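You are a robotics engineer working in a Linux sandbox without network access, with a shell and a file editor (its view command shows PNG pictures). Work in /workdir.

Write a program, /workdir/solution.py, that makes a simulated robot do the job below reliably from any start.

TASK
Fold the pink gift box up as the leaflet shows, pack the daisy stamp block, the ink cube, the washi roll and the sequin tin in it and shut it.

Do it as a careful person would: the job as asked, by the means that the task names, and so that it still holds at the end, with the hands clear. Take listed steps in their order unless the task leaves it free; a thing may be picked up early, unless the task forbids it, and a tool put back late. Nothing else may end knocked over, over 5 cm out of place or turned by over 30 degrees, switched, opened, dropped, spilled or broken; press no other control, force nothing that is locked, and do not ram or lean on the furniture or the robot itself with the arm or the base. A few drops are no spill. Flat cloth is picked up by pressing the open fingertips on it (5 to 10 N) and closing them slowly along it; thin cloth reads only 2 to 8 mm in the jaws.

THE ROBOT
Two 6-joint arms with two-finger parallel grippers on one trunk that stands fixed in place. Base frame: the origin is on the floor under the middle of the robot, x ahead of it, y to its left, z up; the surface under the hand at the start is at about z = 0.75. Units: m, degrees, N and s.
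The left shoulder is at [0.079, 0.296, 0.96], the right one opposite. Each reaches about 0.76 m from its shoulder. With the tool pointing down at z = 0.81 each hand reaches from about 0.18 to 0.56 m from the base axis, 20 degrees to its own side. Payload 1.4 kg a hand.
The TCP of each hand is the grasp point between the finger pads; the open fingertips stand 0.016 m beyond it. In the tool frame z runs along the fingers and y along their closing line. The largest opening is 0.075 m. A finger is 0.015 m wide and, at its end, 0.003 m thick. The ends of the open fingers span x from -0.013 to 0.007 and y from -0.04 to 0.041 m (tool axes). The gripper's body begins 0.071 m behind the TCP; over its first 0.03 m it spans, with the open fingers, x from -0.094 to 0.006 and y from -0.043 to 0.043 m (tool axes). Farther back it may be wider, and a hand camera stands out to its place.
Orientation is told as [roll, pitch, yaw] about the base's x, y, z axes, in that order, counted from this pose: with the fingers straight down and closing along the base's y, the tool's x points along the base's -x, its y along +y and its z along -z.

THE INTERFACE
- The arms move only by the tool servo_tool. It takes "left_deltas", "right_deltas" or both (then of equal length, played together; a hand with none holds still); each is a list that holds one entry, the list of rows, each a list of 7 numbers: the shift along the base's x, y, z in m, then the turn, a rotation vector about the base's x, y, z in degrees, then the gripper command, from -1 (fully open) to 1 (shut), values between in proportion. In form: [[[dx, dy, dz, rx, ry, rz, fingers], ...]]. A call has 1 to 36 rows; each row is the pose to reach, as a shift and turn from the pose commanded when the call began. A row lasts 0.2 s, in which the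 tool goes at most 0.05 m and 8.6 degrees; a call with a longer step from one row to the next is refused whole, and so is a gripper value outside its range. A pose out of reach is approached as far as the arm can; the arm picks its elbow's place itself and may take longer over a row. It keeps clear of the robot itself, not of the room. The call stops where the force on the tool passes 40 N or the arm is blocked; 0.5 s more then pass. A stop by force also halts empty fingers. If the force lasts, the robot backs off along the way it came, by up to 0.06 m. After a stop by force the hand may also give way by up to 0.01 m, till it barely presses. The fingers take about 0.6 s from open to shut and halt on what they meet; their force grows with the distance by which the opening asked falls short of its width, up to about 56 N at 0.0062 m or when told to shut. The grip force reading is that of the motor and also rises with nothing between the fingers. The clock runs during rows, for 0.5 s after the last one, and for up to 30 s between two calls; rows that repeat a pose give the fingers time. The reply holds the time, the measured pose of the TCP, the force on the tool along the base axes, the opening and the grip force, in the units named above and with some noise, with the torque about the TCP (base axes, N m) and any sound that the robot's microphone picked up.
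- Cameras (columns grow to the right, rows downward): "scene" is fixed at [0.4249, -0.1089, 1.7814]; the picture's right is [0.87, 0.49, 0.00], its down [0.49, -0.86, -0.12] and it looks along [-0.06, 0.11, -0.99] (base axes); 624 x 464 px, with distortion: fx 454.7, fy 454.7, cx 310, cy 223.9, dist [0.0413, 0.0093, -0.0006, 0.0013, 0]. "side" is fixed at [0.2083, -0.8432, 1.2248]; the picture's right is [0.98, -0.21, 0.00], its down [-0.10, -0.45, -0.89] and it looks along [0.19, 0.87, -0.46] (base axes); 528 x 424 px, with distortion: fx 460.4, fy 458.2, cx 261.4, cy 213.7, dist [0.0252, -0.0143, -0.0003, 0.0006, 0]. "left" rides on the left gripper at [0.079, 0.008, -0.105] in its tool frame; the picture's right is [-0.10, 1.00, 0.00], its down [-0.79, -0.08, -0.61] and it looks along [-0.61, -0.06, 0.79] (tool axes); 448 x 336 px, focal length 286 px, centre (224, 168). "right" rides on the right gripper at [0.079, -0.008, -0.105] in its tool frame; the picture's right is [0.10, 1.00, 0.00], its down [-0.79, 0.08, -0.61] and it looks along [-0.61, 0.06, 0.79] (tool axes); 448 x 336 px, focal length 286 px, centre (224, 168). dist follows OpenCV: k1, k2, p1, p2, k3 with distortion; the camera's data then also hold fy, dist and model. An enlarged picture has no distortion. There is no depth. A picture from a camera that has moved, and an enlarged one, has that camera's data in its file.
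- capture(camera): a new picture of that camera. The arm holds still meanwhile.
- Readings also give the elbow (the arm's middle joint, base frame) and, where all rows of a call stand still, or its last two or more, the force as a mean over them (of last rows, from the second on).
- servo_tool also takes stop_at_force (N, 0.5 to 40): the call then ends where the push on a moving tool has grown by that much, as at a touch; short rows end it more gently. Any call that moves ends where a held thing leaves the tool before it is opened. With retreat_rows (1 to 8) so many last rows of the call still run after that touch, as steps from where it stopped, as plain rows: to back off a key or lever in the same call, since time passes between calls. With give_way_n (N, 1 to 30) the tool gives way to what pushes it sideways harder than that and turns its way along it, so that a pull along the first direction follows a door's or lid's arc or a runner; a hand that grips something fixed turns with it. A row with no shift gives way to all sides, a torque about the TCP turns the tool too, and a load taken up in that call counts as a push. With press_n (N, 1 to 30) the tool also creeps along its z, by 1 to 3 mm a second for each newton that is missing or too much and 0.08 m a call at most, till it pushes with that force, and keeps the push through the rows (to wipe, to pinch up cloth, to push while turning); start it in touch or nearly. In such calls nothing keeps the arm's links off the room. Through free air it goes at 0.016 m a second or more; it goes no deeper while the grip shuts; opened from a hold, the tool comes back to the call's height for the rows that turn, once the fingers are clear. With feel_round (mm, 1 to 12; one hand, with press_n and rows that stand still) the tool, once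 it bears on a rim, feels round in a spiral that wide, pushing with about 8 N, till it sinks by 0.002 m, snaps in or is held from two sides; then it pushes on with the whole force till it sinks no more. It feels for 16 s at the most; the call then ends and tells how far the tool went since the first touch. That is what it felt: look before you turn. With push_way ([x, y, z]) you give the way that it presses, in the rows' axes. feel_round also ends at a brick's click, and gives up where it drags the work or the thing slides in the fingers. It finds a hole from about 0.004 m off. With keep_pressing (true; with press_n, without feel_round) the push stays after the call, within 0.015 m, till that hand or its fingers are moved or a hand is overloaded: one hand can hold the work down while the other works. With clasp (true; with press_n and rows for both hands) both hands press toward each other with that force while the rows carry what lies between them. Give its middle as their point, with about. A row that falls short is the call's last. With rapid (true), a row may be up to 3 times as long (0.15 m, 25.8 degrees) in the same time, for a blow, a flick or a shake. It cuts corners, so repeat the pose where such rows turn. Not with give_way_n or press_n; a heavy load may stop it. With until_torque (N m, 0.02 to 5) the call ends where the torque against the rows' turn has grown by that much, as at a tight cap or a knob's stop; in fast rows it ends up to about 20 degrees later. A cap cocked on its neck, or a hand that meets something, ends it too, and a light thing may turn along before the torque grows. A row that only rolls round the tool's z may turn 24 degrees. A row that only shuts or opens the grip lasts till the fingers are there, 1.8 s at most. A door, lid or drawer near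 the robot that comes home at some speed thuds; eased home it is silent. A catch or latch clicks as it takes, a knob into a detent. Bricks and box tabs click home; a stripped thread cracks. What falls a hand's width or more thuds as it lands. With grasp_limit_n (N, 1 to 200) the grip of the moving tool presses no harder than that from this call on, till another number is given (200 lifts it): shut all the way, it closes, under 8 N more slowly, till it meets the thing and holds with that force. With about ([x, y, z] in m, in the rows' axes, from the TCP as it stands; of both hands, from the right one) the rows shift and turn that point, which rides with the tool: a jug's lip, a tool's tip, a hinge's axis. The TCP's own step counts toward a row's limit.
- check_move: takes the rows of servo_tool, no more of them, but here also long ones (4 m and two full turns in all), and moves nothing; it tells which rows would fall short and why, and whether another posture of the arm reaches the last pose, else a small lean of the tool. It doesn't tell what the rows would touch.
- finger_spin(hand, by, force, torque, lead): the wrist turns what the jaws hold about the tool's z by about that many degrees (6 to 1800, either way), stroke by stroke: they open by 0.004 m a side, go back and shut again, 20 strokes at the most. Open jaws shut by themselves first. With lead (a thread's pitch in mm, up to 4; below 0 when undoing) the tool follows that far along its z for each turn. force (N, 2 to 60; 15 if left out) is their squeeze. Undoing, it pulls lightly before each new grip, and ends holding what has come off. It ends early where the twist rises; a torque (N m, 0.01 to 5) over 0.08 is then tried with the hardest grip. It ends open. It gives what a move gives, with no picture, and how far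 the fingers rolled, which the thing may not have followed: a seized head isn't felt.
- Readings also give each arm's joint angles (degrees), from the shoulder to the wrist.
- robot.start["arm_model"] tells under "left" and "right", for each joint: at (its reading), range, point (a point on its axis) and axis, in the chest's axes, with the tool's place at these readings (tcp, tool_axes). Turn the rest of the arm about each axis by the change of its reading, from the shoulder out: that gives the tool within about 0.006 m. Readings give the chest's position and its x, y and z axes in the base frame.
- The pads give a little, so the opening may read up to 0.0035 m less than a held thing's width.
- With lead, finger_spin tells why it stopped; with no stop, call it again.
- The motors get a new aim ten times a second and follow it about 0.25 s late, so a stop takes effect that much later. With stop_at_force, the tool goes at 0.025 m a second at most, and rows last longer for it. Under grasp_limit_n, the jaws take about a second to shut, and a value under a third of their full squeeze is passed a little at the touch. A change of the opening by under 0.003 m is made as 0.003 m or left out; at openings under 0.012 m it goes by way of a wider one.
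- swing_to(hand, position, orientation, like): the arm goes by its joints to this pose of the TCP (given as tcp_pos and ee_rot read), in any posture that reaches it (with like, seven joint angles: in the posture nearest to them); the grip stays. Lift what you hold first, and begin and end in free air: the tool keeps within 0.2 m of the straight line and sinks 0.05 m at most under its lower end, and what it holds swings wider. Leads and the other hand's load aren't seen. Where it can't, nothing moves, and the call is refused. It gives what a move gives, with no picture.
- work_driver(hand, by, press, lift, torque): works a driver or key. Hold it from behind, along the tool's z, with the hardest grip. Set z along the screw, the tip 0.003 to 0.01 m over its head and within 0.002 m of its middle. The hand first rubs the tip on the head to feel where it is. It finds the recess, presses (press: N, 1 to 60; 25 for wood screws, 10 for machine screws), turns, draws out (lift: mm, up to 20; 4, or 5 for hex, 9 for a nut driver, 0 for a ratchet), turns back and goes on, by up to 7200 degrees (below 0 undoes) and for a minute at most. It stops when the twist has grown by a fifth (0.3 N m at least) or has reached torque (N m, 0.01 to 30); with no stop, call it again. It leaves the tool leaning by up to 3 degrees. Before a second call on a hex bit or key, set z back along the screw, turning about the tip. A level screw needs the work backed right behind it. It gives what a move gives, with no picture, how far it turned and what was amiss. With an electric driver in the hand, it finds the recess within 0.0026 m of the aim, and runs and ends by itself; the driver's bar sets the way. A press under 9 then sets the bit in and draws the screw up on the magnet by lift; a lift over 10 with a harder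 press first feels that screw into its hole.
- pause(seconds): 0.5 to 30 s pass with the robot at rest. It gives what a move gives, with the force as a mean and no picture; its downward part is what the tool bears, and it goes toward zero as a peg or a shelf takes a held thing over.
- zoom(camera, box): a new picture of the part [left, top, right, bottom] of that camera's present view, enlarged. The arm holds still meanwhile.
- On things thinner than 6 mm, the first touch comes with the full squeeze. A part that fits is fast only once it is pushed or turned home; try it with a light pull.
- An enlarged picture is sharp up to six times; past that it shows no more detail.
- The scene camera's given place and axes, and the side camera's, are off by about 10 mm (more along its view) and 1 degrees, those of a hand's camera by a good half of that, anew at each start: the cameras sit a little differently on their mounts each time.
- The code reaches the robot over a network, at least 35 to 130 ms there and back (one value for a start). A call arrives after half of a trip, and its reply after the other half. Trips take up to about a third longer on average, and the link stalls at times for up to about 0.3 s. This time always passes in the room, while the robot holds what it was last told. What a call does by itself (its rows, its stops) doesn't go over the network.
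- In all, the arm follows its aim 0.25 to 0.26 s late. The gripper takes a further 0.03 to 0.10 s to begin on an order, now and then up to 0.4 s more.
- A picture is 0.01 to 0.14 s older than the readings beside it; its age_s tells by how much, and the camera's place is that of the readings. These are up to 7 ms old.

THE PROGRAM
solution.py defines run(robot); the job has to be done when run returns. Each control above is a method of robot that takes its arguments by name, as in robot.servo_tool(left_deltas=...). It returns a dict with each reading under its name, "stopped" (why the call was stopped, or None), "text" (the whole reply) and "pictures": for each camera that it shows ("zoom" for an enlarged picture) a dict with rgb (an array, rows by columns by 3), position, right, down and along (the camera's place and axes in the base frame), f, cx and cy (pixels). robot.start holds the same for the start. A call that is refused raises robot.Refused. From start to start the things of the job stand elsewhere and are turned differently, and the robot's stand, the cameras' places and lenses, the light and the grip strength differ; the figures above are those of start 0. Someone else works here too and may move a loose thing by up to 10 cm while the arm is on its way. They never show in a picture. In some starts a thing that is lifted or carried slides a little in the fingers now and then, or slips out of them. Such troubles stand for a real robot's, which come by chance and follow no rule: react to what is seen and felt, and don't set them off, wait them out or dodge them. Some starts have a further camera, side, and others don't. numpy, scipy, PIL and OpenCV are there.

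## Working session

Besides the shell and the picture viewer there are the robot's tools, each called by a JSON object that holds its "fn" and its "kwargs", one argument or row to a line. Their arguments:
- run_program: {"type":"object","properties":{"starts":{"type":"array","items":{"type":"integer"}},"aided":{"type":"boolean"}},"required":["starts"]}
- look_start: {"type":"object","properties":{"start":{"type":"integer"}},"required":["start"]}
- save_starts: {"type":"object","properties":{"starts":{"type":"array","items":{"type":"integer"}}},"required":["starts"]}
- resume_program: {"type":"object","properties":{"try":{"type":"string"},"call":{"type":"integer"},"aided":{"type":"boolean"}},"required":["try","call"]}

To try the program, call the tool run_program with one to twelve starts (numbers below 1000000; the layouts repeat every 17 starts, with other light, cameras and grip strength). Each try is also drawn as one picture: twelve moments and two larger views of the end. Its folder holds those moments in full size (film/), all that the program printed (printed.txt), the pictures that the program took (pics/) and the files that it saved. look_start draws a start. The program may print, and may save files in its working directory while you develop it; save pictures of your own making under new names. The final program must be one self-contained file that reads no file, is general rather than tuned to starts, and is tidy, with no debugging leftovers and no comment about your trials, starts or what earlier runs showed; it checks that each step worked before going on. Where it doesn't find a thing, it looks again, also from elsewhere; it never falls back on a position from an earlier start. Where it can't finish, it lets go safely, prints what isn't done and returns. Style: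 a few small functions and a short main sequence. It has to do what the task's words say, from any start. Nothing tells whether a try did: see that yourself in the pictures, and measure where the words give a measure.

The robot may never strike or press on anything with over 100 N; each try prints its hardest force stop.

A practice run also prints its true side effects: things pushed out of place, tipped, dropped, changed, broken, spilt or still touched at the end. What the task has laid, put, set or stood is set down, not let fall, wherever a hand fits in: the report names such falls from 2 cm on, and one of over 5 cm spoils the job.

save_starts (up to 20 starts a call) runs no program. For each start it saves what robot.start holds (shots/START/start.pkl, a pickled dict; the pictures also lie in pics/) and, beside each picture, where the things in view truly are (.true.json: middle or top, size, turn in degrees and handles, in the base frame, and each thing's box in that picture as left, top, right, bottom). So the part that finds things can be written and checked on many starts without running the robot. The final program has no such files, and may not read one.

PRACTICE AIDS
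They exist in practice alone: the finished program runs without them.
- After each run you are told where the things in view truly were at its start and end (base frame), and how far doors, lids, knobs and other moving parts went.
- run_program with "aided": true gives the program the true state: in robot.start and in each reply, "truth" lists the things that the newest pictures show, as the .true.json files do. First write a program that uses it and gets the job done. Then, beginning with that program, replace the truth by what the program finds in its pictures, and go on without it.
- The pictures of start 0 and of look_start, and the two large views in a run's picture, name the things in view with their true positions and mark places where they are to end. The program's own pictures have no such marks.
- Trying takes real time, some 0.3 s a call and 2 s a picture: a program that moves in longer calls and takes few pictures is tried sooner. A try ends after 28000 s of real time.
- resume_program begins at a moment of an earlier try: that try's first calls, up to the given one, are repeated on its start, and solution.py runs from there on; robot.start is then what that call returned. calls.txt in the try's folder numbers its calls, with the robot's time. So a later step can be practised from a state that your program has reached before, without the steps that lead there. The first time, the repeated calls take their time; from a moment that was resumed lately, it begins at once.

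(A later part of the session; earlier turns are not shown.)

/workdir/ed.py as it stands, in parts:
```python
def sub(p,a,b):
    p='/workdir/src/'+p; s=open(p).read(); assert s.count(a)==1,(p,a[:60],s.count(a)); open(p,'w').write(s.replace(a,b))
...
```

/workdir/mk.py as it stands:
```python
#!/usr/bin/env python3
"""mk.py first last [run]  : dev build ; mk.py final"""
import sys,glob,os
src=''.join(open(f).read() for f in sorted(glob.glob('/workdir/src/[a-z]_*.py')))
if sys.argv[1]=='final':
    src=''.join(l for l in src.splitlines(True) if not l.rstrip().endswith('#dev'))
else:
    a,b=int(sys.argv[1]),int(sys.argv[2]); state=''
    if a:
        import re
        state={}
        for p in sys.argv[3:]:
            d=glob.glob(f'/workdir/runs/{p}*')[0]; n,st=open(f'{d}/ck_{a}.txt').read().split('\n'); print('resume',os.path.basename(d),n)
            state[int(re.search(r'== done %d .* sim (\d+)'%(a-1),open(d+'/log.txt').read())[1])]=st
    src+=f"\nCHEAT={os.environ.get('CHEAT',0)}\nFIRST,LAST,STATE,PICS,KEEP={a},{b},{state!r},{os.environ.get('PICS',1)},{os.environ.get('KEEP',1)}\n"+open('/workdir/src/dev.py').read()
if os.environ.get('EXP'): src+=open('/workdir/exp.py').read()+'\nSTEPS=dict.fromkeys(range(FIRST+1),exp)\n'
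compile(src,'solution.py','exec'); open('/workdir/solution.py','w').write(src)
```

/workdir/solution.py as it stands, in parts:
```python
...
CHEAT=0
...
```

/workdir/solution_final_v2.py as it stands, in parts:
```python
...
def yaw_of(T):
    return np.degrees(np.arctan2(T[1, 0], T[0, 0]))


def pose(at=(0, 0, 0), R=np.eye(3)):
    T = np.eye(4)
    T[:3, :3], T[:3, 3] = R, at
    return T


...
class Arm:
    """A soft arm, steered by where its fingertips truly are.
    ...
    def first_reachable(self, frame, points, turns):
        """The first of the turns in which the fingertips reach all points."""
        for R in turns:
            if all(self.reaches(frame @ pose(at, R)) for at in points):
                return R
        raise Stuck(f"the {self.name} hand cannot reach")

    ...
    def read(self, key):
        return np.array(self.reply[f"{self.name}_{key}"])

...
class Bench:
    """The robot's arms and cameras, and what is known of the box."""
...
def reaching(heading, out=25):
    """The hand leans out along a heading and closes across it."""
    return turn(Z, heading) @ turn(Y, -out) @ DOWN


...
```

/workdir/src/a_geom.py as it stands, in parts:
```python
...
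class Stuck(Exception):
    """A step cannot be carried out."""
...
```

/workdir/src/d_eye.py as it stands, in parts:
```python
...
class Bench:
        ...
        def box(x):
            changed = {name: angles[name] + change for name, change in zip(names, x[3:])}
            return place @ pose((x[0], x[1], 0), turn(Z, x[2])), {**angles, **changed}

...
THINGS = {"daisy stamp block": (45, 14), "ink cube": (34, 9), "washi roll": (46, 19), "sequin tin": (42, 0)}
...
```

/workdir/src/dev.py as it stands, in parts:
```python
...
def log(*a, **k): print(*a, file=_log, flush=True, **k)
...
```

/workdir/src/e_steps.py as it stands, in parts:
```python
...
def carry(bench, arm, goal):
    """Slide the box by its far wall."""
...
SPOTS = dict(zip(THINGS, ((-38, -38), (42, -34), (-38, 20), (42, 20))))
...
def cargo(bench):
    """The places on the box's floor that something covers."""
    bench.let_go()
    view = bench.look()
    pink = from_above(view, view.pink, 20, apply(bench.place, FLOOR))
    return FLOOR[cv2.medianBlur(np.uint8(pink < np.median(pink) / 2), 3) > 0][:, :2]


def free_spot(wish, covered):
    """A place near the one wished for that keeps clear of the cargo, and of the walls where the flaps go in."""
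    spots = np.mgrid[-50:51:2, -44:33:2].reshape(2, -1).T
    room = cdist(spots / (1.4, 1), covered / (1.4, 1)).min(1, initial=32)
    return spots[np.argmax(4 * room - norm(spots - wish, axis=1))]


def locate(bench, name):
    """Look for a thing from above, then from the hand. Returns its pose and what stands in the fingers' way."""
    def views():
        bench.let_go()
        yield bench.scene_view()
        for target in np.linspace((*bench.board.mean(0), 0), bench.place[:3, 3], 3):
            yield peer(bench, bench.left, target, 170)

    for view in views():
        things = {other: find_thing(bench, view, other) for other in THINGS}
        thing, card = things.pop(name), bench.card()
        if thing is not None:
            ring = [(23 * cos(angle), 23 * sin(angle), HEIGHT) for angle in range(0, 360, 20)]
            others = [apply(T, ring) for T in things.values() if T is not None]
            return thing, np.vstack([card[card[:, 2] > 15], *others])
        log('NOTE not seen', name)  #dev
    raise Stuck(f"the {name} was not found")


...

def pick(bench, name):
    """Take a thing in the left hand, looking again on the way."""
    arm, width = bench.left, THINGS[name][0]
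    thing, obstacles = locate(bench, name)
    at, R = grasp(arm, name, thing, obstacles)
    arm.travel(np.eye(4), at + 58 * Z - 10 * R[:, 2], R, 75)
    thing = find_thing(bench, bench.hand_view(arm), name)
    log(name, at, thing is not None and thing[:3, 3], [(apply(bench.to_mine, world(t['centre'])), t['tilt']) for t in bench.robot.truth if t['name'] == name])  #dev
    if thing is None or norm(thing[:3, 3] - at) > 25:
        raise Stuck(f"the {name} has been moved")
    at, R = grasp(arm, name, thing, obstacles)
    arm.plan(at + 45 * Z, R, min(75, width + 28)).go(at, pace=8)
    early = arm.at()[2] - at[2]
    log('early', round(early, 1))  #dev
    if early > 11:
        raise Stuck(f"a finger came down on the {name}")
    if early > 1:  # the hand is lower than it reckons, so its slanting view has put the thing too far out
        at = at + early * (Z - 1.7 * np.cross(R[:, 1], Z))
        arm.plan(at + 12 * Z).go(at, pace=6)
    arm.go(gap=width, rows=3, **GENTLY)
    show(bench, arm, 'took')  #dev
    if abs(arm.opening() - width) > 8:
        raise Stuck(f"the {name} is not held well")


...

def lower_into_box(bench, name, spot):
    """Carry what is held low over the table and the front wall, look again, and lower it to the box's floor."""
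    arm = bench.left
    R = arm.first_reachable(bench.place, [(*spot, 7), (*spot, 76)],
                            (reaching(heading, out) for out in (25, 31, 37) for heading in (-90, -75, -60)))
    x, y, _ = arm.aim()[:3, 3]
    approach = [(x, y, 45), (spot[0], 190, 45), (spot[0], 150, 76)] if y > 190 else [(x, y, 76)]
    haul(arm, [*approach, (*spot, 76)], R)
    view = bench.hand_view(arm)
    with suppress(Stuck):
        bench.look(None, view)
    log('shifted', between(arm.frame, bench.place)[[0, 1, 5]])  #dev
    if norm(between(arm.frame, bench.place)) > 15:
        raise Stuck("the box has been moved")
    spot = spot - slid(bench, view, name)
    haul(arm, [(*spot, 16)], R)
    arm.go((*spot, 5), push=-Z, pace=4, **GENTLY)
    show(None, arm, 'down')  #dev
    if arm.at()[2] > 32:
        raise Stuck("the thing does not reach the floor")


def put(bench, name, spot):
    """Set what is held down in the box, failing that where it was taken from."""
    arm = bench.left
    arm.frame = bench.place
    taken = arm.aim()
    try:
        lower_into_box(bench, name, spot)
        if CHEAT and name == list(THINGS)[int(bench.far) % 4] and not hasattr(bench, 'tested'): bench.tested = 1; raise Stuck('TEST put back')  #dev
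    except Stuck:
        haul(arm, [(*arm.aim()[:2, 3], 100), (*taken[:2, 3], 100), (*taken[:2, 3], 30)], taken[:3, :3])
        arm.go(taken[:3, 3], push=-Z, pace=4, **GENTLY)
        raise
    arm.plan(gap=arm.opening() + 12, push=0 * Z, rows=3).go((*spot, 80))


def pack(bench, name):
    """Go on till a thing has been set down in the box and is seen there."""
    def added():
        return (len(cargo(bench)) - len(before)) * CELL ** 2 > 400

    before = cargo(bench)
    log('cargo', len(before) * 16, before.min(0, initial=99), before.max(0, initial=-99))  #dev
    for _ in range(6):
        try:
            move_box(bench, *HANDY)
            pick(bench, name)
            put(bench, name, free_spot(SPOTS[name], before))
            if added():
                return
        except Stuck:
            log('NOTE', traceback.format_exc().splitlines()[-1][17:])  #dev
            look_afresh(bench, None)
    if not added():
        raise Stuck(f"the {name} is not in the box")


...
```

```bash
cd /workdir && cp solution_final_v2.py solution.py && cat src/b_arm.py; sed -n 535,582p runs/130_start152/calls.txt | awk '{printf "%s %s %s | ", $1,$2,$4}'; echo; echo; sed -n 500,590p runs/131_start152/calls.txt | awk '{printf "%s %s %s | ", $1,$2,$4}'; ls runs/131_start152 | grep -v look_
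```

```text
# ---------------------------------------------------------------- the arms

JOINTS = [0, 1, 3, 4, 5, 6]
STIFFNESS = np.radians([80, 80, 80, 10, 10, 10]) * 1000  # N mm per degree
FRICTION = np.array([0.37, 0.31, 0.33, 0.8, 0.85, 0.9])  # degrees that a joint trails
FRICTION_PER_LEVER = np.array([0, 2.33, 2.3, 5, 5, 0]) / 1000
SAG_PER_LEVER = np.array([0, 2.5, 0, 9, 13, 0]) / 1000
FLEX = np.array([0.06, 0.05, 0.05, 0.9, 1, 0.9]) / 1000  # degrees per N mm that the readings miss
BACKLASH = 0.11
MOST_LEAD = 30  # degrees by which a push may turn the commanded pose
# Spread of what is calibrated: joint zeros, joint gains, arm base, camera mount.
ERROR_SPREAD = np.r_[[1.5] * 3, [4] * 3, [0.5] * 6, [20] * 3, [1.5] * 3, [0.5] * 6]
TIPS = pose(16 * Z)
HAND = [(6, -43, -75), (6, 43, -75), (-97, -43, -75), (-97, 43, -75), (79, 0, -105)]
TRUNK = 188  # the hand has to stay ahead of this x
PARKED = np.array([-50, 10, 90, 75, 90, 0])


def in_short_steps(last, rows):
    steps = []
    for goal, fingers in rows:
        step = between(last, goal)
        n = int(max(norm(step[:3]) / 48, norm(step[3:]) / 8.2)) + 1
        steps += [(advance(last, step * (k + 1) / n), fingers) for k in range(n)]
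        last = goal
    return steps


class Arm:
    """A soft arm, steered by where its fingertips truly are.

    Moves are given in `frame`. They lead the point between the fingertips or, with
    finger = 1 or -1, the tip on that side of the tool's y.
    """

    def __init__(self, robot, name):
        self.robot, self.name, self.reply = robot, name, robot.start
        model, chest = robot.start["arm_model"][name], world(robot.start["chest position"])
        self.home, ranges, points, axes = (np.array(model[key])[JOINTS]
                                           for key in ("at", "range", "point", "axis"))
        self.low, self.high = ranges.T
        self.low[2] = 38  # a straighter elbow does not follow its commands
        self.points, self.axes = points * 1000 + chest, axes / norm(axes, axis=1)[:, None]
        tool_axes = Rotation.from_matrix(np.transpose(model["tool_axes"])).as_matrix()
        self.tool = self.command = pose(np.array(model["tcp"]) * 1000 + chest, tool_axes)
        self.mount = self.stated_mount = inv(self.tool) @ stated_pose(robot.start["pictures"][name])
        self.errors, self.frame = np.zeros(len(ERROR_SPREAD)), np.eye(4)
        self.q, self.way, self.trim = self.home.copy(), np.zeros(6), np.zeros(6)
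        self.gap, self.finger, self.push, self.clicked = 75.0, 0, np.zeros(3), False
        self.rows, self.at_rest, self.squeeze, self.adrift, self.other = [], [], 25, False, None

    def chain(self, q):
        """The TCP as the robot reads it, and each joint's place and axis."""
        T, points, axes = np.eye(4), [], []
        for point, axis, angle in zip(self.points, self.axes, q - self.home):
            points.append(apply(T, point))
            axes.append(T[:3, :3] @ axis)
            T = T @ about(point, axis, angle)
        return T @ self.tool, np.array(points), np.array(axes)

    def torques(self, q, point, force):
        T, points, axes = self.chain(q)
        return force @ np.cross(axes, apply(T, point) - points).T

    def true_tool(self, q, way=0, errors=None):
        e = self.errors if errors is None else errors
        slack = SAG_PER_LEVER * self.torques(q, (-44, 0, -120), -Z) - BACKLASH * way
        q = q + slack + e[:6] + e[6:12] * np.radians(q - self.home)
        return pose(400 * X) @ nudge(e[12:18]) @ pose(-400 * X) @ self.chain(q)[0]

    def true_camera(self, q, way, errors):
        return self.true_tool(q, way, errors) @ nudge(errors[18:]) @ self.mount

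    def solve(self, goal, q, true=True):
        """Joint readings that bring the TCP to the goal, and what is then missing."""
        low, high = (self.low + 3, self.high - 3) if true else (self.low - 30, self.high + 30)
        for _ in range(40):
            T, points, axes = self.chain(q)
            miss = between(self.true_tool(q) if true else T, goal) * [1, 1, 1, 2, 2, 2]
            if norm(miss) < 0.03:
                break
            J = np.c_[np.radians(np.cross(axes, T[:3, 3] - points)), 2 * axes].T
            for joint in (2, 5, 3, 0):
                step = np.linalg.solve(J.T @ J + 0.003 * np.eye(6), J.T @ miss)
                if q[joint] == (high if step[joint] > 0 else low)[joint]:
                    J[:, joint] = 0
            step /= max(1, abs(step).max() / 15)
            q = np.clip(q + step, low, high)
        return q, norm(miss)

    def reaches(self, T):
        q, miss = self.solve(T @ inv(TIPS), self.home)
        return miss < 1 and apply(self.chain(q)[0], HAND)[:, 0].min() > TRUNK

    def offset(self, point):
        """How far the hand's body truly is from where it is read, with the fingers at a point."""
        q = self.solve(pose(point, DOWN), self.home)[0]
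        return apply(self.true_tool(q) - self.chain(q)[0], -75 * Z)

    def first_reachable(self, frame, points, turns):
        """The first of the turns in which the fingertips reach all points."""
        for R in turns:
            if all(self.reaches(frame @ pose(at, R)) for at in points):
                return R
        raise Stuck(f"the {self.name} hand cannot reach")

    def heading(self, point):
        return np.degrees(np.arctan2(point[1] - self.points[0, 1], point[0] - self.points[0, 0]))

    def read(self, key):
        return np.array(self.reply[f"{self.name}_{key}"])

    def joints(self):
        R = Rotation.from_euler("xyz", self.read("ee_rot"), degrees=True).as_matrix() @ DOWN
        return self.solve(pose(world(self.read("tcp_pos")), R), self.read("joint angles")[JOINTS], False)[0]

    def opening(self):
        return self.read("opening") * 1000

    def led(self):
        return TIPS @ pose(self.finger * self.gap / 2 * Y)

    def aim(self, q=None):
        return inv(self.frame) @ self.true_tool(self.q if q is None else q) @ self.led()

    def at(self):
        return self.aim(self.joints() - FLEX * self.load())[:3, 3]

    def levers(self):
        """The joint torques for a push of 1 N along x, y and z."""
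        return self.torques(self.q + self.errors[:6], self.led()[:3, 3], np.eye(3))

    def load(self):
        torques = self.push @ self.levers()
        return torques / max(1, norm(torques * (1 / STIFFNESS + FLEX) @ self.chain(self.q)[2]) / MOST_LEAD)

    def queue(self, q, grip=None):
        """Add a row that leads the joints by their friction and by the push that is wanted."""
        self.way = np.clip(self.way + 12 * (q - self.q), -1, 1)
        self.trim *= np.exp(-abs(q - self.q) / 6)
        self.q = q
        lead = self.friction() * self.way + self.trim + self.load() * (1 / STIFFNESS + FLEX)
        goal = self.chain(np.clip(q + lead, self.low + 1, self.high - 1))[0]
        self.rows.append((goal, np.clip(1 - (self.gap if grip is None else grip) / 37.5, -1, 1)))

    def friction(self):
        return FRICTION + FRICTION_PER_LEVER * abs(self.torques(self.q, (-44, 0, -131), -Z))

    def plan(self, at=None, R=None, gap=None, push=None, grip=None, pace=12, rows=1):
        """Queue a straight move; what is left out stays. `grip` is an opening asked short of `gap`."""
        first, gap0, push0 = self.aim(), self.gap, self.push
        step = between(first, pose(first[:3, 3] if at is None else at, first[:3, :3] if R is None else R))
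        gap = gap0 if gap is None else gap
        push = push0 if push is None else self.frame[:3, :3] @ push
        n = int(np.ceil(max(rows, norm(step[:3]) / pace, norm(step[3:]) / min(pace / 2.5, 8),
                            abs(gap - gap0) / min(pace, 20), norm((push - push0) / [1.2, 1.2, 4]))))
        for t in np.arange(1, n + 1) / n:
            self.gap, self.push = gap0 + (gap - gap0) * t, push0 + (push - push0) * t
            q, miss = self.solve(self.frame @ advance(first, step * t) @ inv(self.led()), self.q)
            if miss > 2: log('IK short', self.name, round(miss), q)  #dev
            if miss > 15:
                raise Stuck(f"the {self.name} hand cannot reach")
            self.queue(q, grip)
        return self

    def play(self, squeeze=25):
        """Send the queued rows; go on where card merely slid from the grip."""
        rows, self.rows, self.squeeze, stops = self.rows, [], squeeze, 0
        while rows:
            rows, self.at_rest = in_short_steps(self.command, rows), []
            done, self.at_rest = self.send(rows[:36]), rows[-1:]
            (goal, fingers), rows, text = rows[done - 1], rows[done:], self.reply["text"]
            if "left the tool" in text and stops < 8:
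                step, stops = between(self.command, goal), stops + 1
                rows[:0] = [(advance(self.command, step * (k + 1) / 8), fingers) for k in range(8)]
            elif "would meet" in text and norm(between(self.command, self.at_rest[0][0])) < 40:
                return
            elif "would meet" in text or self.reply["stopped"]:
                self.q, self.push, self.way, self.trim = self.joints(), 0 * Z, np.zeros(6), np.zeros(6)
                self.at_rest = [(self.command, fingers)]
                raise Stuck(f"the {self.name} arm was held up")

    def send(self, rows):
        """Make one call, keep track of the commanded pose and tell how many rows were played."""
        deltas = [np.r_[between(self.command, T) / [1e3, 1e3, 1e3, 1, 1, 1], fingers].tolist() for T, fingers in rows]
        self.reply = self.other.reply = self.robot.servo_tool(**{f"{self.name}_deltas": [deltas]},
                                                              grasp_limit_n=self.squeeze)
        remarks(self.reply)  #dev
        text, poses = self.reply["text"], [self.command, *(T for T, _ in rows)]
        ended = re.search(r"stopped in row (\d+)|row (\d+): the arm would meet[^;]*; short by ([\d.]+)", text)
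        done = int(ended[1] or ended[2]) if ended else len(rows)
        self.command, self.clicked = poses[done], self.clicked or "click" in text
        self.adrift |= bool(self.reply["stopped"]) or "out of reach" in text
        if self.reply["stopped"]:
            self.recover(poses[done - 1:done + 1])
        elif ended:
            back = between(poses[done], poses[done - 1])
            self.command = advance(poses[done], back * min(1, 1000 * float(ended[3]) / (norm(back[:3]) + 0.1)))
        return done

    def recover(self, step):
        """A stop sets both arms' commands to where they stood; the moving one has run on a little since."""
        first, last = (self.solve(T, self.q, False)[0] for T in step)
        run_on = np.clip(1.25 * (last - first), -self.friction(), self.friction())
        self.command, other, reply = self.chain(self.joints() - run_on)[0], self.other, self.reply
        other.command, other.adrift, other.rows = other.chain(other.joints())[0], True, other.at_rest
        other.play(other.squeeze)
        self.reply = reply

    def go(self, *args, squeeze=25, **kwargs):
        self.plan(*args, **kwargs).play(squeeze)

    def follow(self, at, R=None, gap=None, more=0, least=-8, most=8):
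        """A short move that pushes harder, within limits, as far as the card has kept the fingers from their aim."""
        axes = self.frame[:3, :3]
        levers = axes.T @ self.levers()
        give = np.radians(levers / STIFFNESS) @ levers.T + np.eye(3)
        push = self.push @ axes + more + np.linalg.solve(give, self.aim()[:3, 3] - self.at())
        self.go(at, R, gap, np.clip(push, least, most), rows=2)

    def settle(self, within=1.2):
        """Trim away what friction has left between the aim and the readings."""
        for _ in range(3):
            if norm(self.at() - self.aim()[:3, 3]) < within:
                break
            miss, friction = self.q - self.joints(), self.friction()
            held = friction * self.way + self.trim + miss
            off = abs(miss) > [0.05, 0.05, 0.07, 0.12, 0.15, 0.3]
            self.way = np.where(off, np.sign(miss), self.way)
            trim = np.where(held * self.way > 0.6 * friction, held, 0.85 * friction * self.way)
            self.trim = np.where(off, np.clip(trim - friction * self.way, -friction, friction), self.trim)
            self.go()

    def swing(self, q, height):
        """Queue a move through free air, joint by joint, that stays above a height."""
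        first = self.q
        n = int(abs(q - first).max() / 5) + 2
        for t in np.arange(1, n + 1) / n:
            self.queue(self.raised(first + (q - first) * (0.5 - cos(180 * t) / 2), height))

    def raised(self, q, height):
        T = self.true_tool(q)
        return self.solve(pose(max(0, height - (T @ TIPS)[2, 3]) * Z) @ T, q)[0]

    def rise(self, height):
        """Go up into free air. After a stop the commanded pose is unknown, so it is set anew there."""
        self.push = 0 * Z
        self.swing(self.raised(self.q, height), -50)
        if self.adrift:
            self.play()
            position = self.command[:3, 3] / 1000 + 0.75 * Z
            orientation = Rotation.from_matrix(self.command[:3, :3] @ DOWN).as_euler("xyz", degrees=True)
            with suppress(self.robot.Refused):
                self.reply = self.robot.swing_to(hand=self.name, like=self.read("joint angles").tolist(),
                                                 position=position.tolist(), orientation=orientation.tolist())
                remarks(self.reply)  #dev
                self.adrift = False

    def travel(self, frame, at, R, gap, finger=0, height=100):
        """Rise, cross over at a safe height and come down to a pose in a new frame."""
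        self.rise(height)
        self.frame, self.gap, self.finger = frame, gap, finger
        q, miss = self.solve(frame @ pose(at, R) @ inv(self.led()), self.home)
        if miss > 15:
            raise Stuck(f"the {self.name} hand cannot reach")
        self.swing(self.raised(q, height), height)
        self.plan().go(at, R, rows=2)

    def ease(self):
        """Stop pushing, then stop gripping."""
        if self.push.any():
            self.go(push=0 * Z)
        if self.read("grasp_force") > 3:
            self.go(gap=min(75, self.opening() + 14), rows=3)

    def park(self):
        if abs(self.q - PARKED).max() > 1:
            self.ease()
            self.rise(200)
            self.gap = 75
            self.swing(PARKED, 180)
            self.play()

    def press(self, force):
        """Bear down. Where the robot takes that for a block, a lighter push has to do."""
        for share in 1, 0.8, 0.65:
            with suppress(Stuck):
                self.go(push=-share * force * Z)
                if self.read("ft_force")[2] < 34:
                    return
        raise Stuck(f"the {self.name} hand could not bear down")

    def touch(self, **grip):
        """Come down until the fingers bear, and take where they stand as the aim."""
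        x, y, z = self.aim()[:3, 3]
        for height in np.arange(z - 3, -30, -3):
            self.go((x, y, height), **grip)
            if self.read("ft_force")[2] > 2 and self.at()[2] - self.aim()[2, 3] > 4:
                self.q = self.joints()
                return
        raise Stuck("the fingers found nothing to bear on")
535 1280.4 servo_tool | 536 1280.5 capture | 537 1287.9 servo_tool | 538 1287.9 zoom | 539 1290.8 zoom | 540 1291.1 zoom | 541 1297.7 servo_tool | 542 1297.8 capture | 543 1300.1 servo_tool | 544 1301.6 servo_tool | 545 1304.8 servo_tool | 546 1305.9 servo_tool | 547 1308.5 servo_tool | 548 1309.6 servo_tool | 549 1312.4 servo_tool | 550 1312.5 capture | 551 1312.5 zoom | 552 1314.3 servo_tool | 553 1315.4 servo_tool | 554 1318.4 servo_tool | 555 1326.2 servo_tool | 556 1326.3 zoom | 557 1326.6 zoom | 558 1326.9 zoom | 559 1332.2 servo_tool | 560 1332.3 capture | 561 1335.8 servo_tool | 562 1335.8 capture | 563 1338.1 servo_tool | 564 1339.7 servo_tool | 565 1342.8 servo_tool | 566 1344.6 servo_tool | 567 1345.4 servo_tool | 568 1346.8 servo_tool | 569 1348.3 servo_tool | 570 1349.1 servo_tool | 571 1350.3 servo_tool | 572 1356.3 servo_tool | 573 1361.1 servo_tool | 574 1361.1 capture | 575 1365.3 servo_tool | 576 1365.4 zoom | 577 1365.8 zoom | 578 1371.2 servo_tool | 579 1371.2 capture | 580 1374.7 servo_tool | 581 1374.8 capture | 582 1377.1 servo_tool | 

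500 1172.1 servo_tool | 501 1174.8 servo_tool | 502 1174.9 capture | 503 1175.0 zoom | 504 1181.2 servo_tool | 505 1182.1 servo_tool | 506 1182.9 swing_to | 507 1190.7 servo_tool | 508 1191.9 servo_tool | 509 1192.6 servo_tool | 510 1193.4 servo_tool | 511 1195.4 servo_tool | 512 1197.0 servo_tool | 513 1197.7 servo_tool | 514 1200.5 servo_tool | 515 1208.4 servo_tool | 516 1216.1 servo_tool | 517 1217.9 servo_tool | 518 1221.3 servo_tool | 519 1224.6 servo_tool | 520 1226.5 servo_tool | 521 1234.3 servo_tool | 522 1235.1 servo_tool | 523 1238.3 servo_tool | 524 1245.7 servo_tool | 525 1245.8 capture | 526 1253.2 servo_tool | 527 1253.2 zoom | 528 1256.3 zoom | 529 1256.7 zoom | 530 1263.3 servo_tool | 531 1263.4 capture | 532 1265.7 servo_tool | 533 1267.3 servo_tool | 534 1270.5 servo_tool | 535 1271.5 servo_tool | 536 1273.7 servo_tool | 537 1274.4 servo_tool | 538 1278.2 servo_tool | 539 1279.6 servo_tool | 540 1281.3 servo_tool | 541 1283.1 servo_tool | 542 1283.9 swing_to | 543 1290.0 servo_tool | 544 1291.0 servo_tool | 545 1291.8 swing_to | 546 1296.2 servo_tool | 547 1296.2 capture | 548 1300.4 servo_tool | 549 1300.5 zoom | 550 1301.0 zoom | 551 1307.6 servo_tool | 552 1307.6 capture | 553 1309.9 servo_tool | 554 1311.4 servo_tool | 555 1314.6 servo_tool | 556 1315.7 servo_tool | 557 1318.2 servo_tool | 558 1319.4 servo_tool | 559 1322.2 servo_tool | 560 1322.3 capture | 561 1322.3 zoom | 562 1324.1 servo_tool | 563 1325.3 servo_tool | 564 1328.2 servo_tool | 565 1336.0 servo_tool | 566 1336.0 zoom | 567 1336.3 zoom | 568 1336.7 zoom | 569 1342.1 servo_tool | 570 1342.2 capture | 571 1345.7 servo_tool | 572 1345.9 capture | 573 1348.1 servo_tool | 574 1349.7 servo_tool | 575 1352.9 servo_tool | 576 1354.0 servo_tool | 577 1355.6 servo_tool | 578 1356.8 servo_tool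 | 579 1359.7 servo_tool | 580 1359.8 capture | 581 1359.8 zoom | 582 1361.6 servo_tool | 583 1362.8 servo_tool | 584 1365.6 servo_tool | 585 1373.2 servo_tool | 586 1373.3 zoom | 587 1373.6 zoom | 588 1374.0 zoom | 589 1380.2 servo_tool | 590 1380.2 capture | calls.txt
ck_1.txt
ck_2.txt
ck_3.txt
ck_4.txt
ck_5.txt
ck_6.txt
ck_7.txt
ck_8.txt
film.png
log.txt
printed.txt
rows.txt
solution.py
```

```bash
cd /workdir && sed -n 1,50p src/e_steps.py; sed -n 76,162p src/e_steps.py; grep -n "HANDY" src/*.py; head -c 1500 runs/131_start152/ck_7.txt; echo; sed -n 61,110p src/dev.py | cut -c1-260; sed -n 1,30p dry17.py | cut -c1-200
```

```text
# ---------------------------------------------------------------- getting ready

UPRIGHT = 83  # the least angle of a side wall
HANDY = 390, -150, 0  # x, y and yaw of the box where both hands reach it and its lid well


def reaching(heading, out=25):
    """The hand leans out along a heading and closes across it."""
    return turn(Z, heading) @ turn(Y, -out) @ DOWN


def viewpoint(arm, target, out=10, sideways=0, spin=0, height=100):
    """A pose of the hand from which its camera looks at a point."""
    for more in *range(0, 50, 5), *range(-5, -40, -5):
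        R = turn(Z, arm.heading(target)) @ turn(Y, -out - more) @ turn(X, sideways) @ turn(Z, spin) @ DOWN
        camera, sight = R @ (82, 0, -122) + height * Z, R @ (-0.5, 0, 0.87)
        at = target - camera + sight * camera[2] / sight[2] + height * Z
        if at[0] > 230 and arm.reaches(pose(at, R)):
            return at, R


def peer(bench, arm, target, height=100):
    """A view of a point from the hand's camera."""
    found = viewpoint(arm, target, height=height)
    if found:
        arm.travel(np.eye(4), *found, 75, height=height)
    return bench.hand_view(arm)


def inspect(bench, arm, name, target, height=100):
    """Let go of the box and measure a crease from a hand and then, with the arms clear, from above."""
    bench.let_go()
    view = peer(bench, arm, apply(bench.place, target), height)
    arm.park()
    bench.look(name, view)


def look_afresh(bench, name):
    """Find the box again: where it was, failing that anywhere on the table."""
    height = bench.card()[:, 2].max() + 70
    try:
        inspect(bench, bench.right, name, bench.middle(name or "base"), height)
    except Stuck:
        bench.let_go()
        bench.place = bench.search(bench.scene_view(), 32)
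        inspect(bench, bench.left, name, 0 * Z, height)


def survey(bench):
    """Find the blank and the free part of the table: from above, failing that with each hand's help."""
    bench.let_go()
    for arm in None, bench.right, bench.left:
        bench.place = bench.search(peer(bench, arm, 450 * X, 200) if arm else bench.scene_view())
        bench.let_go()
        with suppress(Stuck):
            find_blank(bench)
            return find_room(bench)
    raise Stuck("the flat box or the board was not found")


def prepare(bench):
    survey(bench)
    true_box(bench)  #dev
    true_up(bench, bench.right, (-130, 60, 90))
    true_up(bench, bench.left, (100, 130))


def hold(bench, arm, at, R, gap, force=27):
    """Press the card to the table with the fingertips, leaning out further where the reach is short."""
    axis = turn(Z, arm.heading(bench.place[:3, 3])) @ Y @ bench.place[:3, :3]
    R = arm.first_reachable(bench.place, [(*at, -8), (*at, 60)], (turn(axis, -out) @ R for out in range(0, 40, 4)))
    arm.travel(bench.place, (*at, 10), R, gap)
    arm.touch()
    arm.press(force)
    show(bench, arm, 'hold')  #dev


def drag(bench, arm, goal):
    """Slide the flat blank by its centre of weight; that cannot turn it."""
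    hold(bench, arm, (0, -60), reaching(arm.heading(goal[:3, 3]) - yaw_of(bench.place), 0), 4, 16)
    first, way = arm.aim()[:3, 3], apply(inv(bench.place), goal[:3, 3])
    arm.go(push=4.5 * way / norm(way) - 16 * Z)
    for t in [*np.linspace(0, 1, int(norm(way) / 10) + 2)[1:], 1, 1, 1, 1, 1]:
        if (first + way - arm.at()) @ way > 3 * norm(way):
            arm.follow(first + way * t, least=(-10, -10, -16), most=(10, 10, -16))
    show(bench, arm, 'dragged %s' % (arm.push @ arm.frame[:3, :3]).round())  #dev
    arm.plan(push=0 * Z).plan(first + way + 20 * Z).go(first + way + 80 * Z, gap=75)
    bench.place = goal
    bench.look(None, bench.hand_view(arm))


def carry(bench, arm, goal):
    """Slide the box by its far wall."""
    at = np.array([96.5, -20, 25])
    R = arm.first_reachable(bench.place, [at, at + 55 * Z], (tilted(-out, 90) for out in range(0, 30, 5)))
    arm.travel(bench.place, at, R, 70, height=bench.card()[:, 2].max() + 30)
    arm.settle(2)
    arm.go(gap=3, grip=0, squeeze=20)
    arm.frame = goal
    arm.go(at, R, grip=0, pace=8, squeeze=20)
    arm.plan(gap=45).plan(at + 35 * Z).go(at + 55 * Z, gap=75)
    bench.place = goal
    bench.look(None, bench.hand_view(arm))


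def move_box(bench, x, y, yaw, support=60, room=()):
    """Bring the box as near to a handy place as the table's edge, the leaflet and the board allow.

    `support` is how much table its middle needs toward the robot; `room` lists points that the fingers need.
    """
    flat, R = bench.angles["far side"] + bench.angles["near side"] < UPRIGHT, turn(Z, yaw)
    card = on_rim(panel_poses(np.eye(4), bench.angles))
    outline = np.vstack([card, *room])
    x += bench.right.offset((x - 100, y, 30))[0]
    x = max(min(x, bench.far - (outline @ R[0]).max()), bench.edge + support)
    for aside in range(0, 100, 5):
        goal = pose((x, y - aside, 0), R)
        swept = [apply(advance(bench.place, between(bench.place, goal) * t), card) for t in (0.4, 0.7)]
        if cdist(np.vstack([*swept, apply(goal, outline)])[:, :2], bench.board).min() > (20 if flat else 14):
            break
    log('goal', round(x), round(y - aside), round(yaw))  #dev

    def there():
        off, clear = between(bench.place, goal), apply(bench.place, outline)[:, 0].max() < bench.far + 8
        roughly = flat or bench.angles["back"] > 15
        return clear and (norm(off[:3]) < 30 if roughly else norm(off[:3]) < 10 and abs(off[5]) < 3)

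    def slide():
        bench.left.park()
        (drag if flat else carry)(bench, bench.right, goal)

    until(bench, there, slide, "the box could not be slid into reach", 5)


# ---------------------------------------------------------------- folding with one hand
src/e_steps.py:6:HANDY = 390, -150, 0  # x, y and yaw of the box where both hands reach it and its lid well
src/e_steps.py:290:    fold_up(bench, "far wing", (39.7, 225, 90), 89, 161, (*HANDY, 75, [(150, -225, 0)]))
src/e_steps.py:291:    fold_up(bench, "near wing", (39.7, -225, -90), 89, 161, (*HANDY, 100))
src/e_steps.py:292:    fold_up(bench, "flap", (39, 15, -90), 63, 120, (*HANDY, 100))
src/e_steps.py:510:    move_box(bench, *HANDY)
src/e_steps.py:658:            move_box(bench, *HANDY)
src/e_steps.py:737:            move_box(bench, *HANDY)
622
eJzt3H94nGPe9/FU0yotwh3EyhIrVnY3SxA2NFxDs5JKVFRasUKTdqa9EtMkTaakBKFpTRnMbgdhZ22W2B02KghSwjUlbNFqVEuWIN0GKSWlePxY7TM/2/poq3s/+8fzx/t13If0nUxmzvN7Xplc9/Y42pR423GHJ0Rc7cvwjKqrmV7j8p1bvVek6mc4qh2+8B/H1NbUV7oqa6p9nkOq586unXfctBk1dY7jZs91uior6uoq5vk846bVOWbUVNe76ubOcPkW+zyjIo/0efautkcfsthXmLDAN2HEdN8Nvsm+jMIRhSMX+Mx9PKPsrnm1jvC37DUzx7fIHf3qSM+IXN+kSZPO2RoS+U9hgss3fdGElGWBtkm2/1lvPFx82V1X+B8xWt5efMOC320xfKEvh/ZQOct0+cwx5tjwq5n77fhaB4e++4Hrz5/4p6Yhq3VRx7oNtw0aCTGR706011xRvZtvfmfOjbcMfrbeOO0PL19bYH1ghJ7p588uXGVFX7rCWVM9azff/cVbb1xXf3aP1X/2yIax6cutrw/Y8MRDI4ej3z1ipi/fNv+jk8I8e81oCFV9eWRloZoXqsv+vSJkZWhI83Z4ZKK9sn5n2x0Vfc2MrKK/7nv2MfcZr7hXvzMwdr5RceKUrF/eP8HyfTl6WkvRlO9vf9TsGrvD6fOMrquwV1aE/jCqYpZjWr0v37j/zrC7QheFWRE6q3N7R5xbu9dC39z4vL9/lex6BIPz7175wKrnjdKXTux5+LhnrAb/PUcv/fene3h2DVfelzkh9SkrcPLK8ZNeHTbO3XzLBa70G4w9OrsXL3/mzz85foNRFxn7o8aBp+Q+Pfn29caend3Jwzm/za9bb1x06BOvJrzziHH5eUccUnXuhsjZmcfn2+YMxM8qfHLOhB1PzhGrbdO819Vddc3Xb5mnn1s84tzgiPAcE52OmXs+xvG14fNcbnz78icvPnfW28Y/Cn+z6MzyPR3j9KTSUzuXP260p/7OPv7dYePXE1I/+tcpp+3ZGC+4/ahb5s7ZYLwwO7vpCdsj1vzjw1fYno7x/DcPb6w4cb3xyUfBU48+5+9W50VfLH3zxv/lGB/48zOXL+889XtjrK+063vWrlczd3FK4tT9XzV+Erw47cxPv7Bm5VXWbFrw2R6OcXXCO3vtc+Ow8f6SY0KX9fPWf/ROcu0/T59XGrjPWv+Plqdu966y0u/Y6r3m20/28J3kqI468/cf9xgVJZOPbV30ieGecUnoTaV32xive2ZmWGyMtVPjFR5j1eOxiryPXBeIvqv82PtI2uqaaXu/cqcxbvH9oTfQm63o+8hJsY8T9vR9pO27zY//9i8vh44sMOLcpPA7yNyFvu0XvzlikiexumK2w2d2hA7AUeucFznMceEHTHPNqJ0WOlXfJb6MfGPVkuQr1+UvyTcGXrrwbwufPTbfGF729H0H+gccnrGRRzsc0+pCv80iD34t8mZ5Un7wwNgfbBPHRfbt
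def save(b, i):
    arm = lambda a: {**a.__dict__, 'robot': None, 'other': None, 'reply': {k: v for k, v in a.reply.items() if k.startswith(('left', 'right'))}}
    d = {**b.__dict__, 'robot': (b.robot.n, b.robot.cams), 'left': arm(b.left), 'right': arm(b.right), 'scene': {**b.scene, 'rgb': 0 * b.scene['rgb']}}
    open('ck_%d.txt' % i, 'w').write('%d\n' % b.robot.n + base64.b64encode(zlib.compress(pickle.dumps(d))).decode())
def run(robot):
    robot = Spy(robot)
    if STATE:
        now = robot.pause(seconds=0.5)['time']
        d = pickle.loads(zlib.decompress(base64.b64decode(STATE[min(STATE, key=lambda t: abs(t - now))]))); b = Bench.__new__(Bench); b.__dict__.update(d); robot.n, robot.cams = d['robot']; robot.n += 1; b.robot = robot
        for h in ('left', 'right'): a = Arm.__new__(Arm); a.__dict__.update(d[h]); a.robot = robot; a.low[2] = 38; setattr(b, h, a); a.__dict__.setdefault('at_rest', [(a.command, 1 - a.gap / 37.5)]); a.__dict__.setdefault('squeeze', 25)
        b.left.other, b.right.other = b.right, b.left; b.left.reply = b.right.reply = robot.start if 'left_tcp_pos' in robot.start else b.left.reply
    else: b = Bench(robot)
    _B[:] = [b]
    for i, step in list(enumerate(STEPS.values()))[FIRST:LAST + 1]:
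        name = step.__name__
        try: step(b)
        except Exception as e: log('FAILED', name, repr(e), re.sub(r'[ ~^]{6,}', ' ', traceback.format_exc())[-500:] if not isinstance(e, Stuck) else ''); b.let_go(); break
        save(b, i + 1); log('== done', i, name, 'call', robot.n, 'sim', round(robot.time), 'real', round(time.time() - _t0))
exec(open('/workdir/dryall.py').read())
import multiprocessing as mp, io, contextlib
def job(i):
    f=io.StringIO()
    with contextlib.redirect_stdout(f): dry_layout(i)
    L=f.getvalue().splitlines()
    return (L[0] if i in (3,8) else str(i))+' '+'; '.join(l.strip().split('/')[-1] for l in L[1:])
with mp.Pool(2) as p: print(*p.map(job,[int(a) for a in sys.argv[1:]] or range(17)),sep='\n')
```

```bash
cd /workdir && cat > reach.py <<'E'
import sys,glob,pickle,zlib,base64,re
exec(open('/workdir/solution_final_v2.py').read())
def load(d,i):
    n,st=open(f'{d}/ck_{i}.txt').read().split('\n')
    D=pickle.loads(zlib.decompress(base64.b64decode(st)))
    b=Bench.__new__(Bench); b.__dict__.update(D)
    for h in('left','right'):
        a=Arm.__new__(Arm); a.__dict__.update(D[h]); setattr(b,h,a)
    return b
E
cat > t13.py <<'E'
exec(open('/workdir/reach.py').read())
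np.set_printoptions(precision=1,suppress=True,linewidth=200)
for d in sorted(glob.glob('runs/12[89]_*')+glob.glob('runs/131_*')):
    try: b=load(d,6)
    except Exception as e: print(d,e); continue
    res=[]
    for ways in ([(h,o) for o in (25,31,37) for h in (-90,-75,-60)],[(h,o) for o in (25,31,37,43) for h in (-90,-75,-60)]):
      m=None
      for dy in range(0,90,5):
        place=pose(-dy*Y)@b.place
        try: b.left.first_reachable(place,[(42,-34,7),(42,-34,76)],(reaching(*w) for w in ways)); m=dy
        except Stuck: break
      res.append(m)
    print(d,b.place[:2,3],round(yaw_of(b.place),1),'margin',res,re.findall(r'goal .*',open(d+'/log.txt').read())[-1], b.left.errors[12:15],b.right.errors[12:15])
E
timeout 550 python3 t13.py
```

```text
runs/128_start112 [ 396.  -155.5] -0.2 margin [45, 75] goal 395 -150 0 [ 24.4 -11.1  11.5] [-9.3 -9.2 -1.2]
runs/128_start113 [ 378.5 -146.6] 0.5 margin [15, 45] goal 378 -150 0 [-33.8   1.8   4.3] [5.9 3.5 2.6]
runs/128_start116 [ 389.3 -151.9] 0.4 margin [35, 65] goal 388 -150 0 [ 4.  -0.6  6.4] [ 4.5 -1.7  6.8]
runs/128_start118 [ 408.3 -151.9] -0.4 margin [15, 45] goal 403 -150 0 [-3.2 -5.   6.2] [13.8  5.   8.4]
runs/128_start119 [ 396.7 -149.4] -0.3 margin [25, 55] goal 397 -150 0 [5.7 0.1 5.1] [12.1  2.5  7.6]
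runs/128_start120 [ 373.  -152.9] 2.1 margin [35, 65] goal 374 -150 0 [-9.7 -7.9  5.3] [-10.8 -10.3   5.5]
runs/128_start121 [ 399.2 -154.2] -0.0 margin [30, 60] goal 397 -150 0 [  3.1 -10.5   3.7] [ 15.8 -11.5   8.5]
runs/128_start122 [ 425.  -153.2] -0.0 margin [5, 35] goal 424 -150 0 [14.9 -5.7  8.2] [28.3 -1.3  3.8]
runs/128_start95 [ 377.1 -151.8] -1.5 margin [40, 70] goal 382 -150 0 [11.4 -0.1 13.1] [-20.3  -2.4   1.8]
runs/129_start112 [ 395.8 -153.4] 0.7 margin [45, 75] goal 395 -150 0 [ 23.7 -11.7   9.5] [-9.6 -9.6 -1.2]
runs/129_start129 [ 390.  -154.9] -1.2 margin [45, 75] goal 390 -150 0 [ 18.4 -11.3  11. ] [-13.  -13.    2.5]
runs/129_start130 [ 411.7 -146.7] -0.6 margin [0, 35] goal 408 -150 0 [-4.8  7.7 15.4] [33.  12.8  2.3]
runs/129_start133 [ 408.6 -153.5] 0.1 margin [35, 65] goal 400 -150 0 [25.2 -8.3 13.7] [15.2 -6.1  5.2]
runs/129_start139 [ 425.2 -153.5] 0.1 margin [15, 45] goal 420 -150 0 [ 14.2 -13.2   0.6] [ 25.1 -10.9   0.1]
runs/129_start146 [ 398.7 -154.4] -1.4 margin [50, 80] goal 402 -150 0 [ 31.3 -12.2  10.7] [ -4.  -11.4  -1.4]
runs/131_start152 [ 398.3 -152.1] -0.2 margin [0, 35] goal 397 -150 0 [-10.7   5.2   8.5] [ 8.1 16.5  7.2]
```

```bash
cd /workdir && python3 - <<'E'
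exec(open('/workdir/ed.py').read())
sub('e_steps.py','''def locate(bench, name):''','''def way_in(bench, spot):
    """The turn in which the left hand gets to a spot in the box. The box is slid nearer where that is too far."""
    turns = [reaching(heading, out) for out in (25, 31, 37) for heading in (-90, -75, -60)]
    if CHEAT and spot[0] > 0 and spot[1] < 0 and not hasattr(bench, 'tested'): bench.tested = 1; log('TEST nearer'); carry(bench, bench.right, pose(20 * Y) @ bench.place)  #dev
    for _ in range(3):
        with suppress(Stuck):
            return bench.left.first_reachable(bench.place, [(*spot, 7), (*spot, 76)], turns)
        log('NOTE nearer')  #dev
        carry(bench, bench.right, pose(20 * Y) @ bench.place)
    raise Stuck("the left hand cannot reach into the box")


def locate(bench, name):''')
sub('e_steps.py','''def lower_into_box(bench, name, spot):''','''def lower_into_box(bench, name, spot, R):''')
sub('e_steps.py','''    R = arm.first_reachable(bench.place, [(*spot, 7), (*spot, 76)],
                            (reaching(heading, out) for out in (25, 31, 37) for heading in (-90, -75, -60)))
''','')
sub('e_steps.py','''def put(bench, name, spot):''','''def put(bench, name, spot, R):''')
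sub('e_steps.py','''        lower_into_box(bench, name, spot)
        if CHEAT and name == list(THINGS)[int(bench.far) % 4] and not hasattr(bench, 'tested'): bench.tested = 1; raise Stuck('TEST put back')  #dev
''','''        lower_into_box(bench, name, spot, R)
''')
sub('e_steps.py','''    before = cargo(bench)
    log(''','''    before = cargo(bench)
    spot = free_spot(SPOTS[name], before)
    log(''')
sub('e_steps.py','''            pick(bench, name)
            put(bench, name, free_spot(SPOTS[name], before))
''','''            R = way_in(bench, spot)
            pick(bench, name)
            put(bench, name, spot, R)
''')
E
grep -n "def let_go" -A14 src/*.py; grep -n "def scene_view" -A16 src/d_eye.py; CHEAT=1 PICS=0 KEEP=0 ./mk.py 0 7; cat sm.sh
```

```text
src/d_eye.py:238:    def let_go(self):
src/d_eye.py-239-        """Take both hands off the work. A hand that is held up on its way tries once more."""
src/d_eye.py-240-        for move in Arm.ease, Arm.park, Arm.park:
src/d_eye.py-241-            for arm in self.left, self.right:
src/d_eye.py-242-                with suppress(Stuck, self.robot.Refused):
src/d_eye.py-243-                    move(arm)
src/d_eye.py-244-
src/d_eye.py-245-
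src/d_eye.py-246-def find_blank(bench):
src/d_eye.py-247-    """Find the flat blank exactly, and true the scene camera up on it."""
src/d_eye.py-248-    view = bench.scene_view(apply(bench.place, RIM))
src/d_eye.py-249-
src/d_eye.py-250-    def place(x):
src/d_eye.py-251-        return bench.place @ pose((x[0], x[1], 0), turn(Z, x[2]))
src/d_eye.py-252-
144:    def scene_view(self, points=None):
145-        """An undistorted picture from the scene camera, enlarged to the given points."""
146-        size = np.array(self.scene["rgb"].shape[1::-1])
147-        corners = np.array([0 * size, size])
148-        if points is not None:
149-            whole = View(self.scene, self.scene_fix @ stated_pose(self.scene))
150-            pixels = whole.pixels(apply(inv(whole.camera), points))
151-            corners = np.clip([pixels.min(0) - 25, pixels.max(0) + 25], [[0], [40]], [size - 40, size])
152-        picture = self.robot.zoom(camera="scene", box=corners.astype(int).ravel().tolist())["pictures"]["zoom"]
153-        view = View(picture, self.scene_fix @ stated_pose(picture))
154-        for arm in self.left, self.right:
155-            view.hide(arm.chain(arm.q)[1][1:4])
156-        return view
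157-
158-    def hand_view(self, arm):
159-        picture = self.robot.capture(camera=arm.name)["pictures"][arm.name]
160-        posture = arm.solve(stated_pose(picture) @ inv(arm.stated_mount), arm.q, False)[0], arm.way
#!/bin/bash
for d in runs/$1_*; do echo "${d:14}: $(grep -E '^== done' $d/log.txt | tail -1 | cut -d' ' -f3,4) | $(grep -E '^(FAILED|MISHAP|NOTE)' $d/log.txt | cut -c1-120 | uniq -c | sed 's/^ *//' | tr '\n' ';') W:$(grep -E '^WRONG' $d/log.txt | cut -c7- | tr '\n' ',')"; done
```

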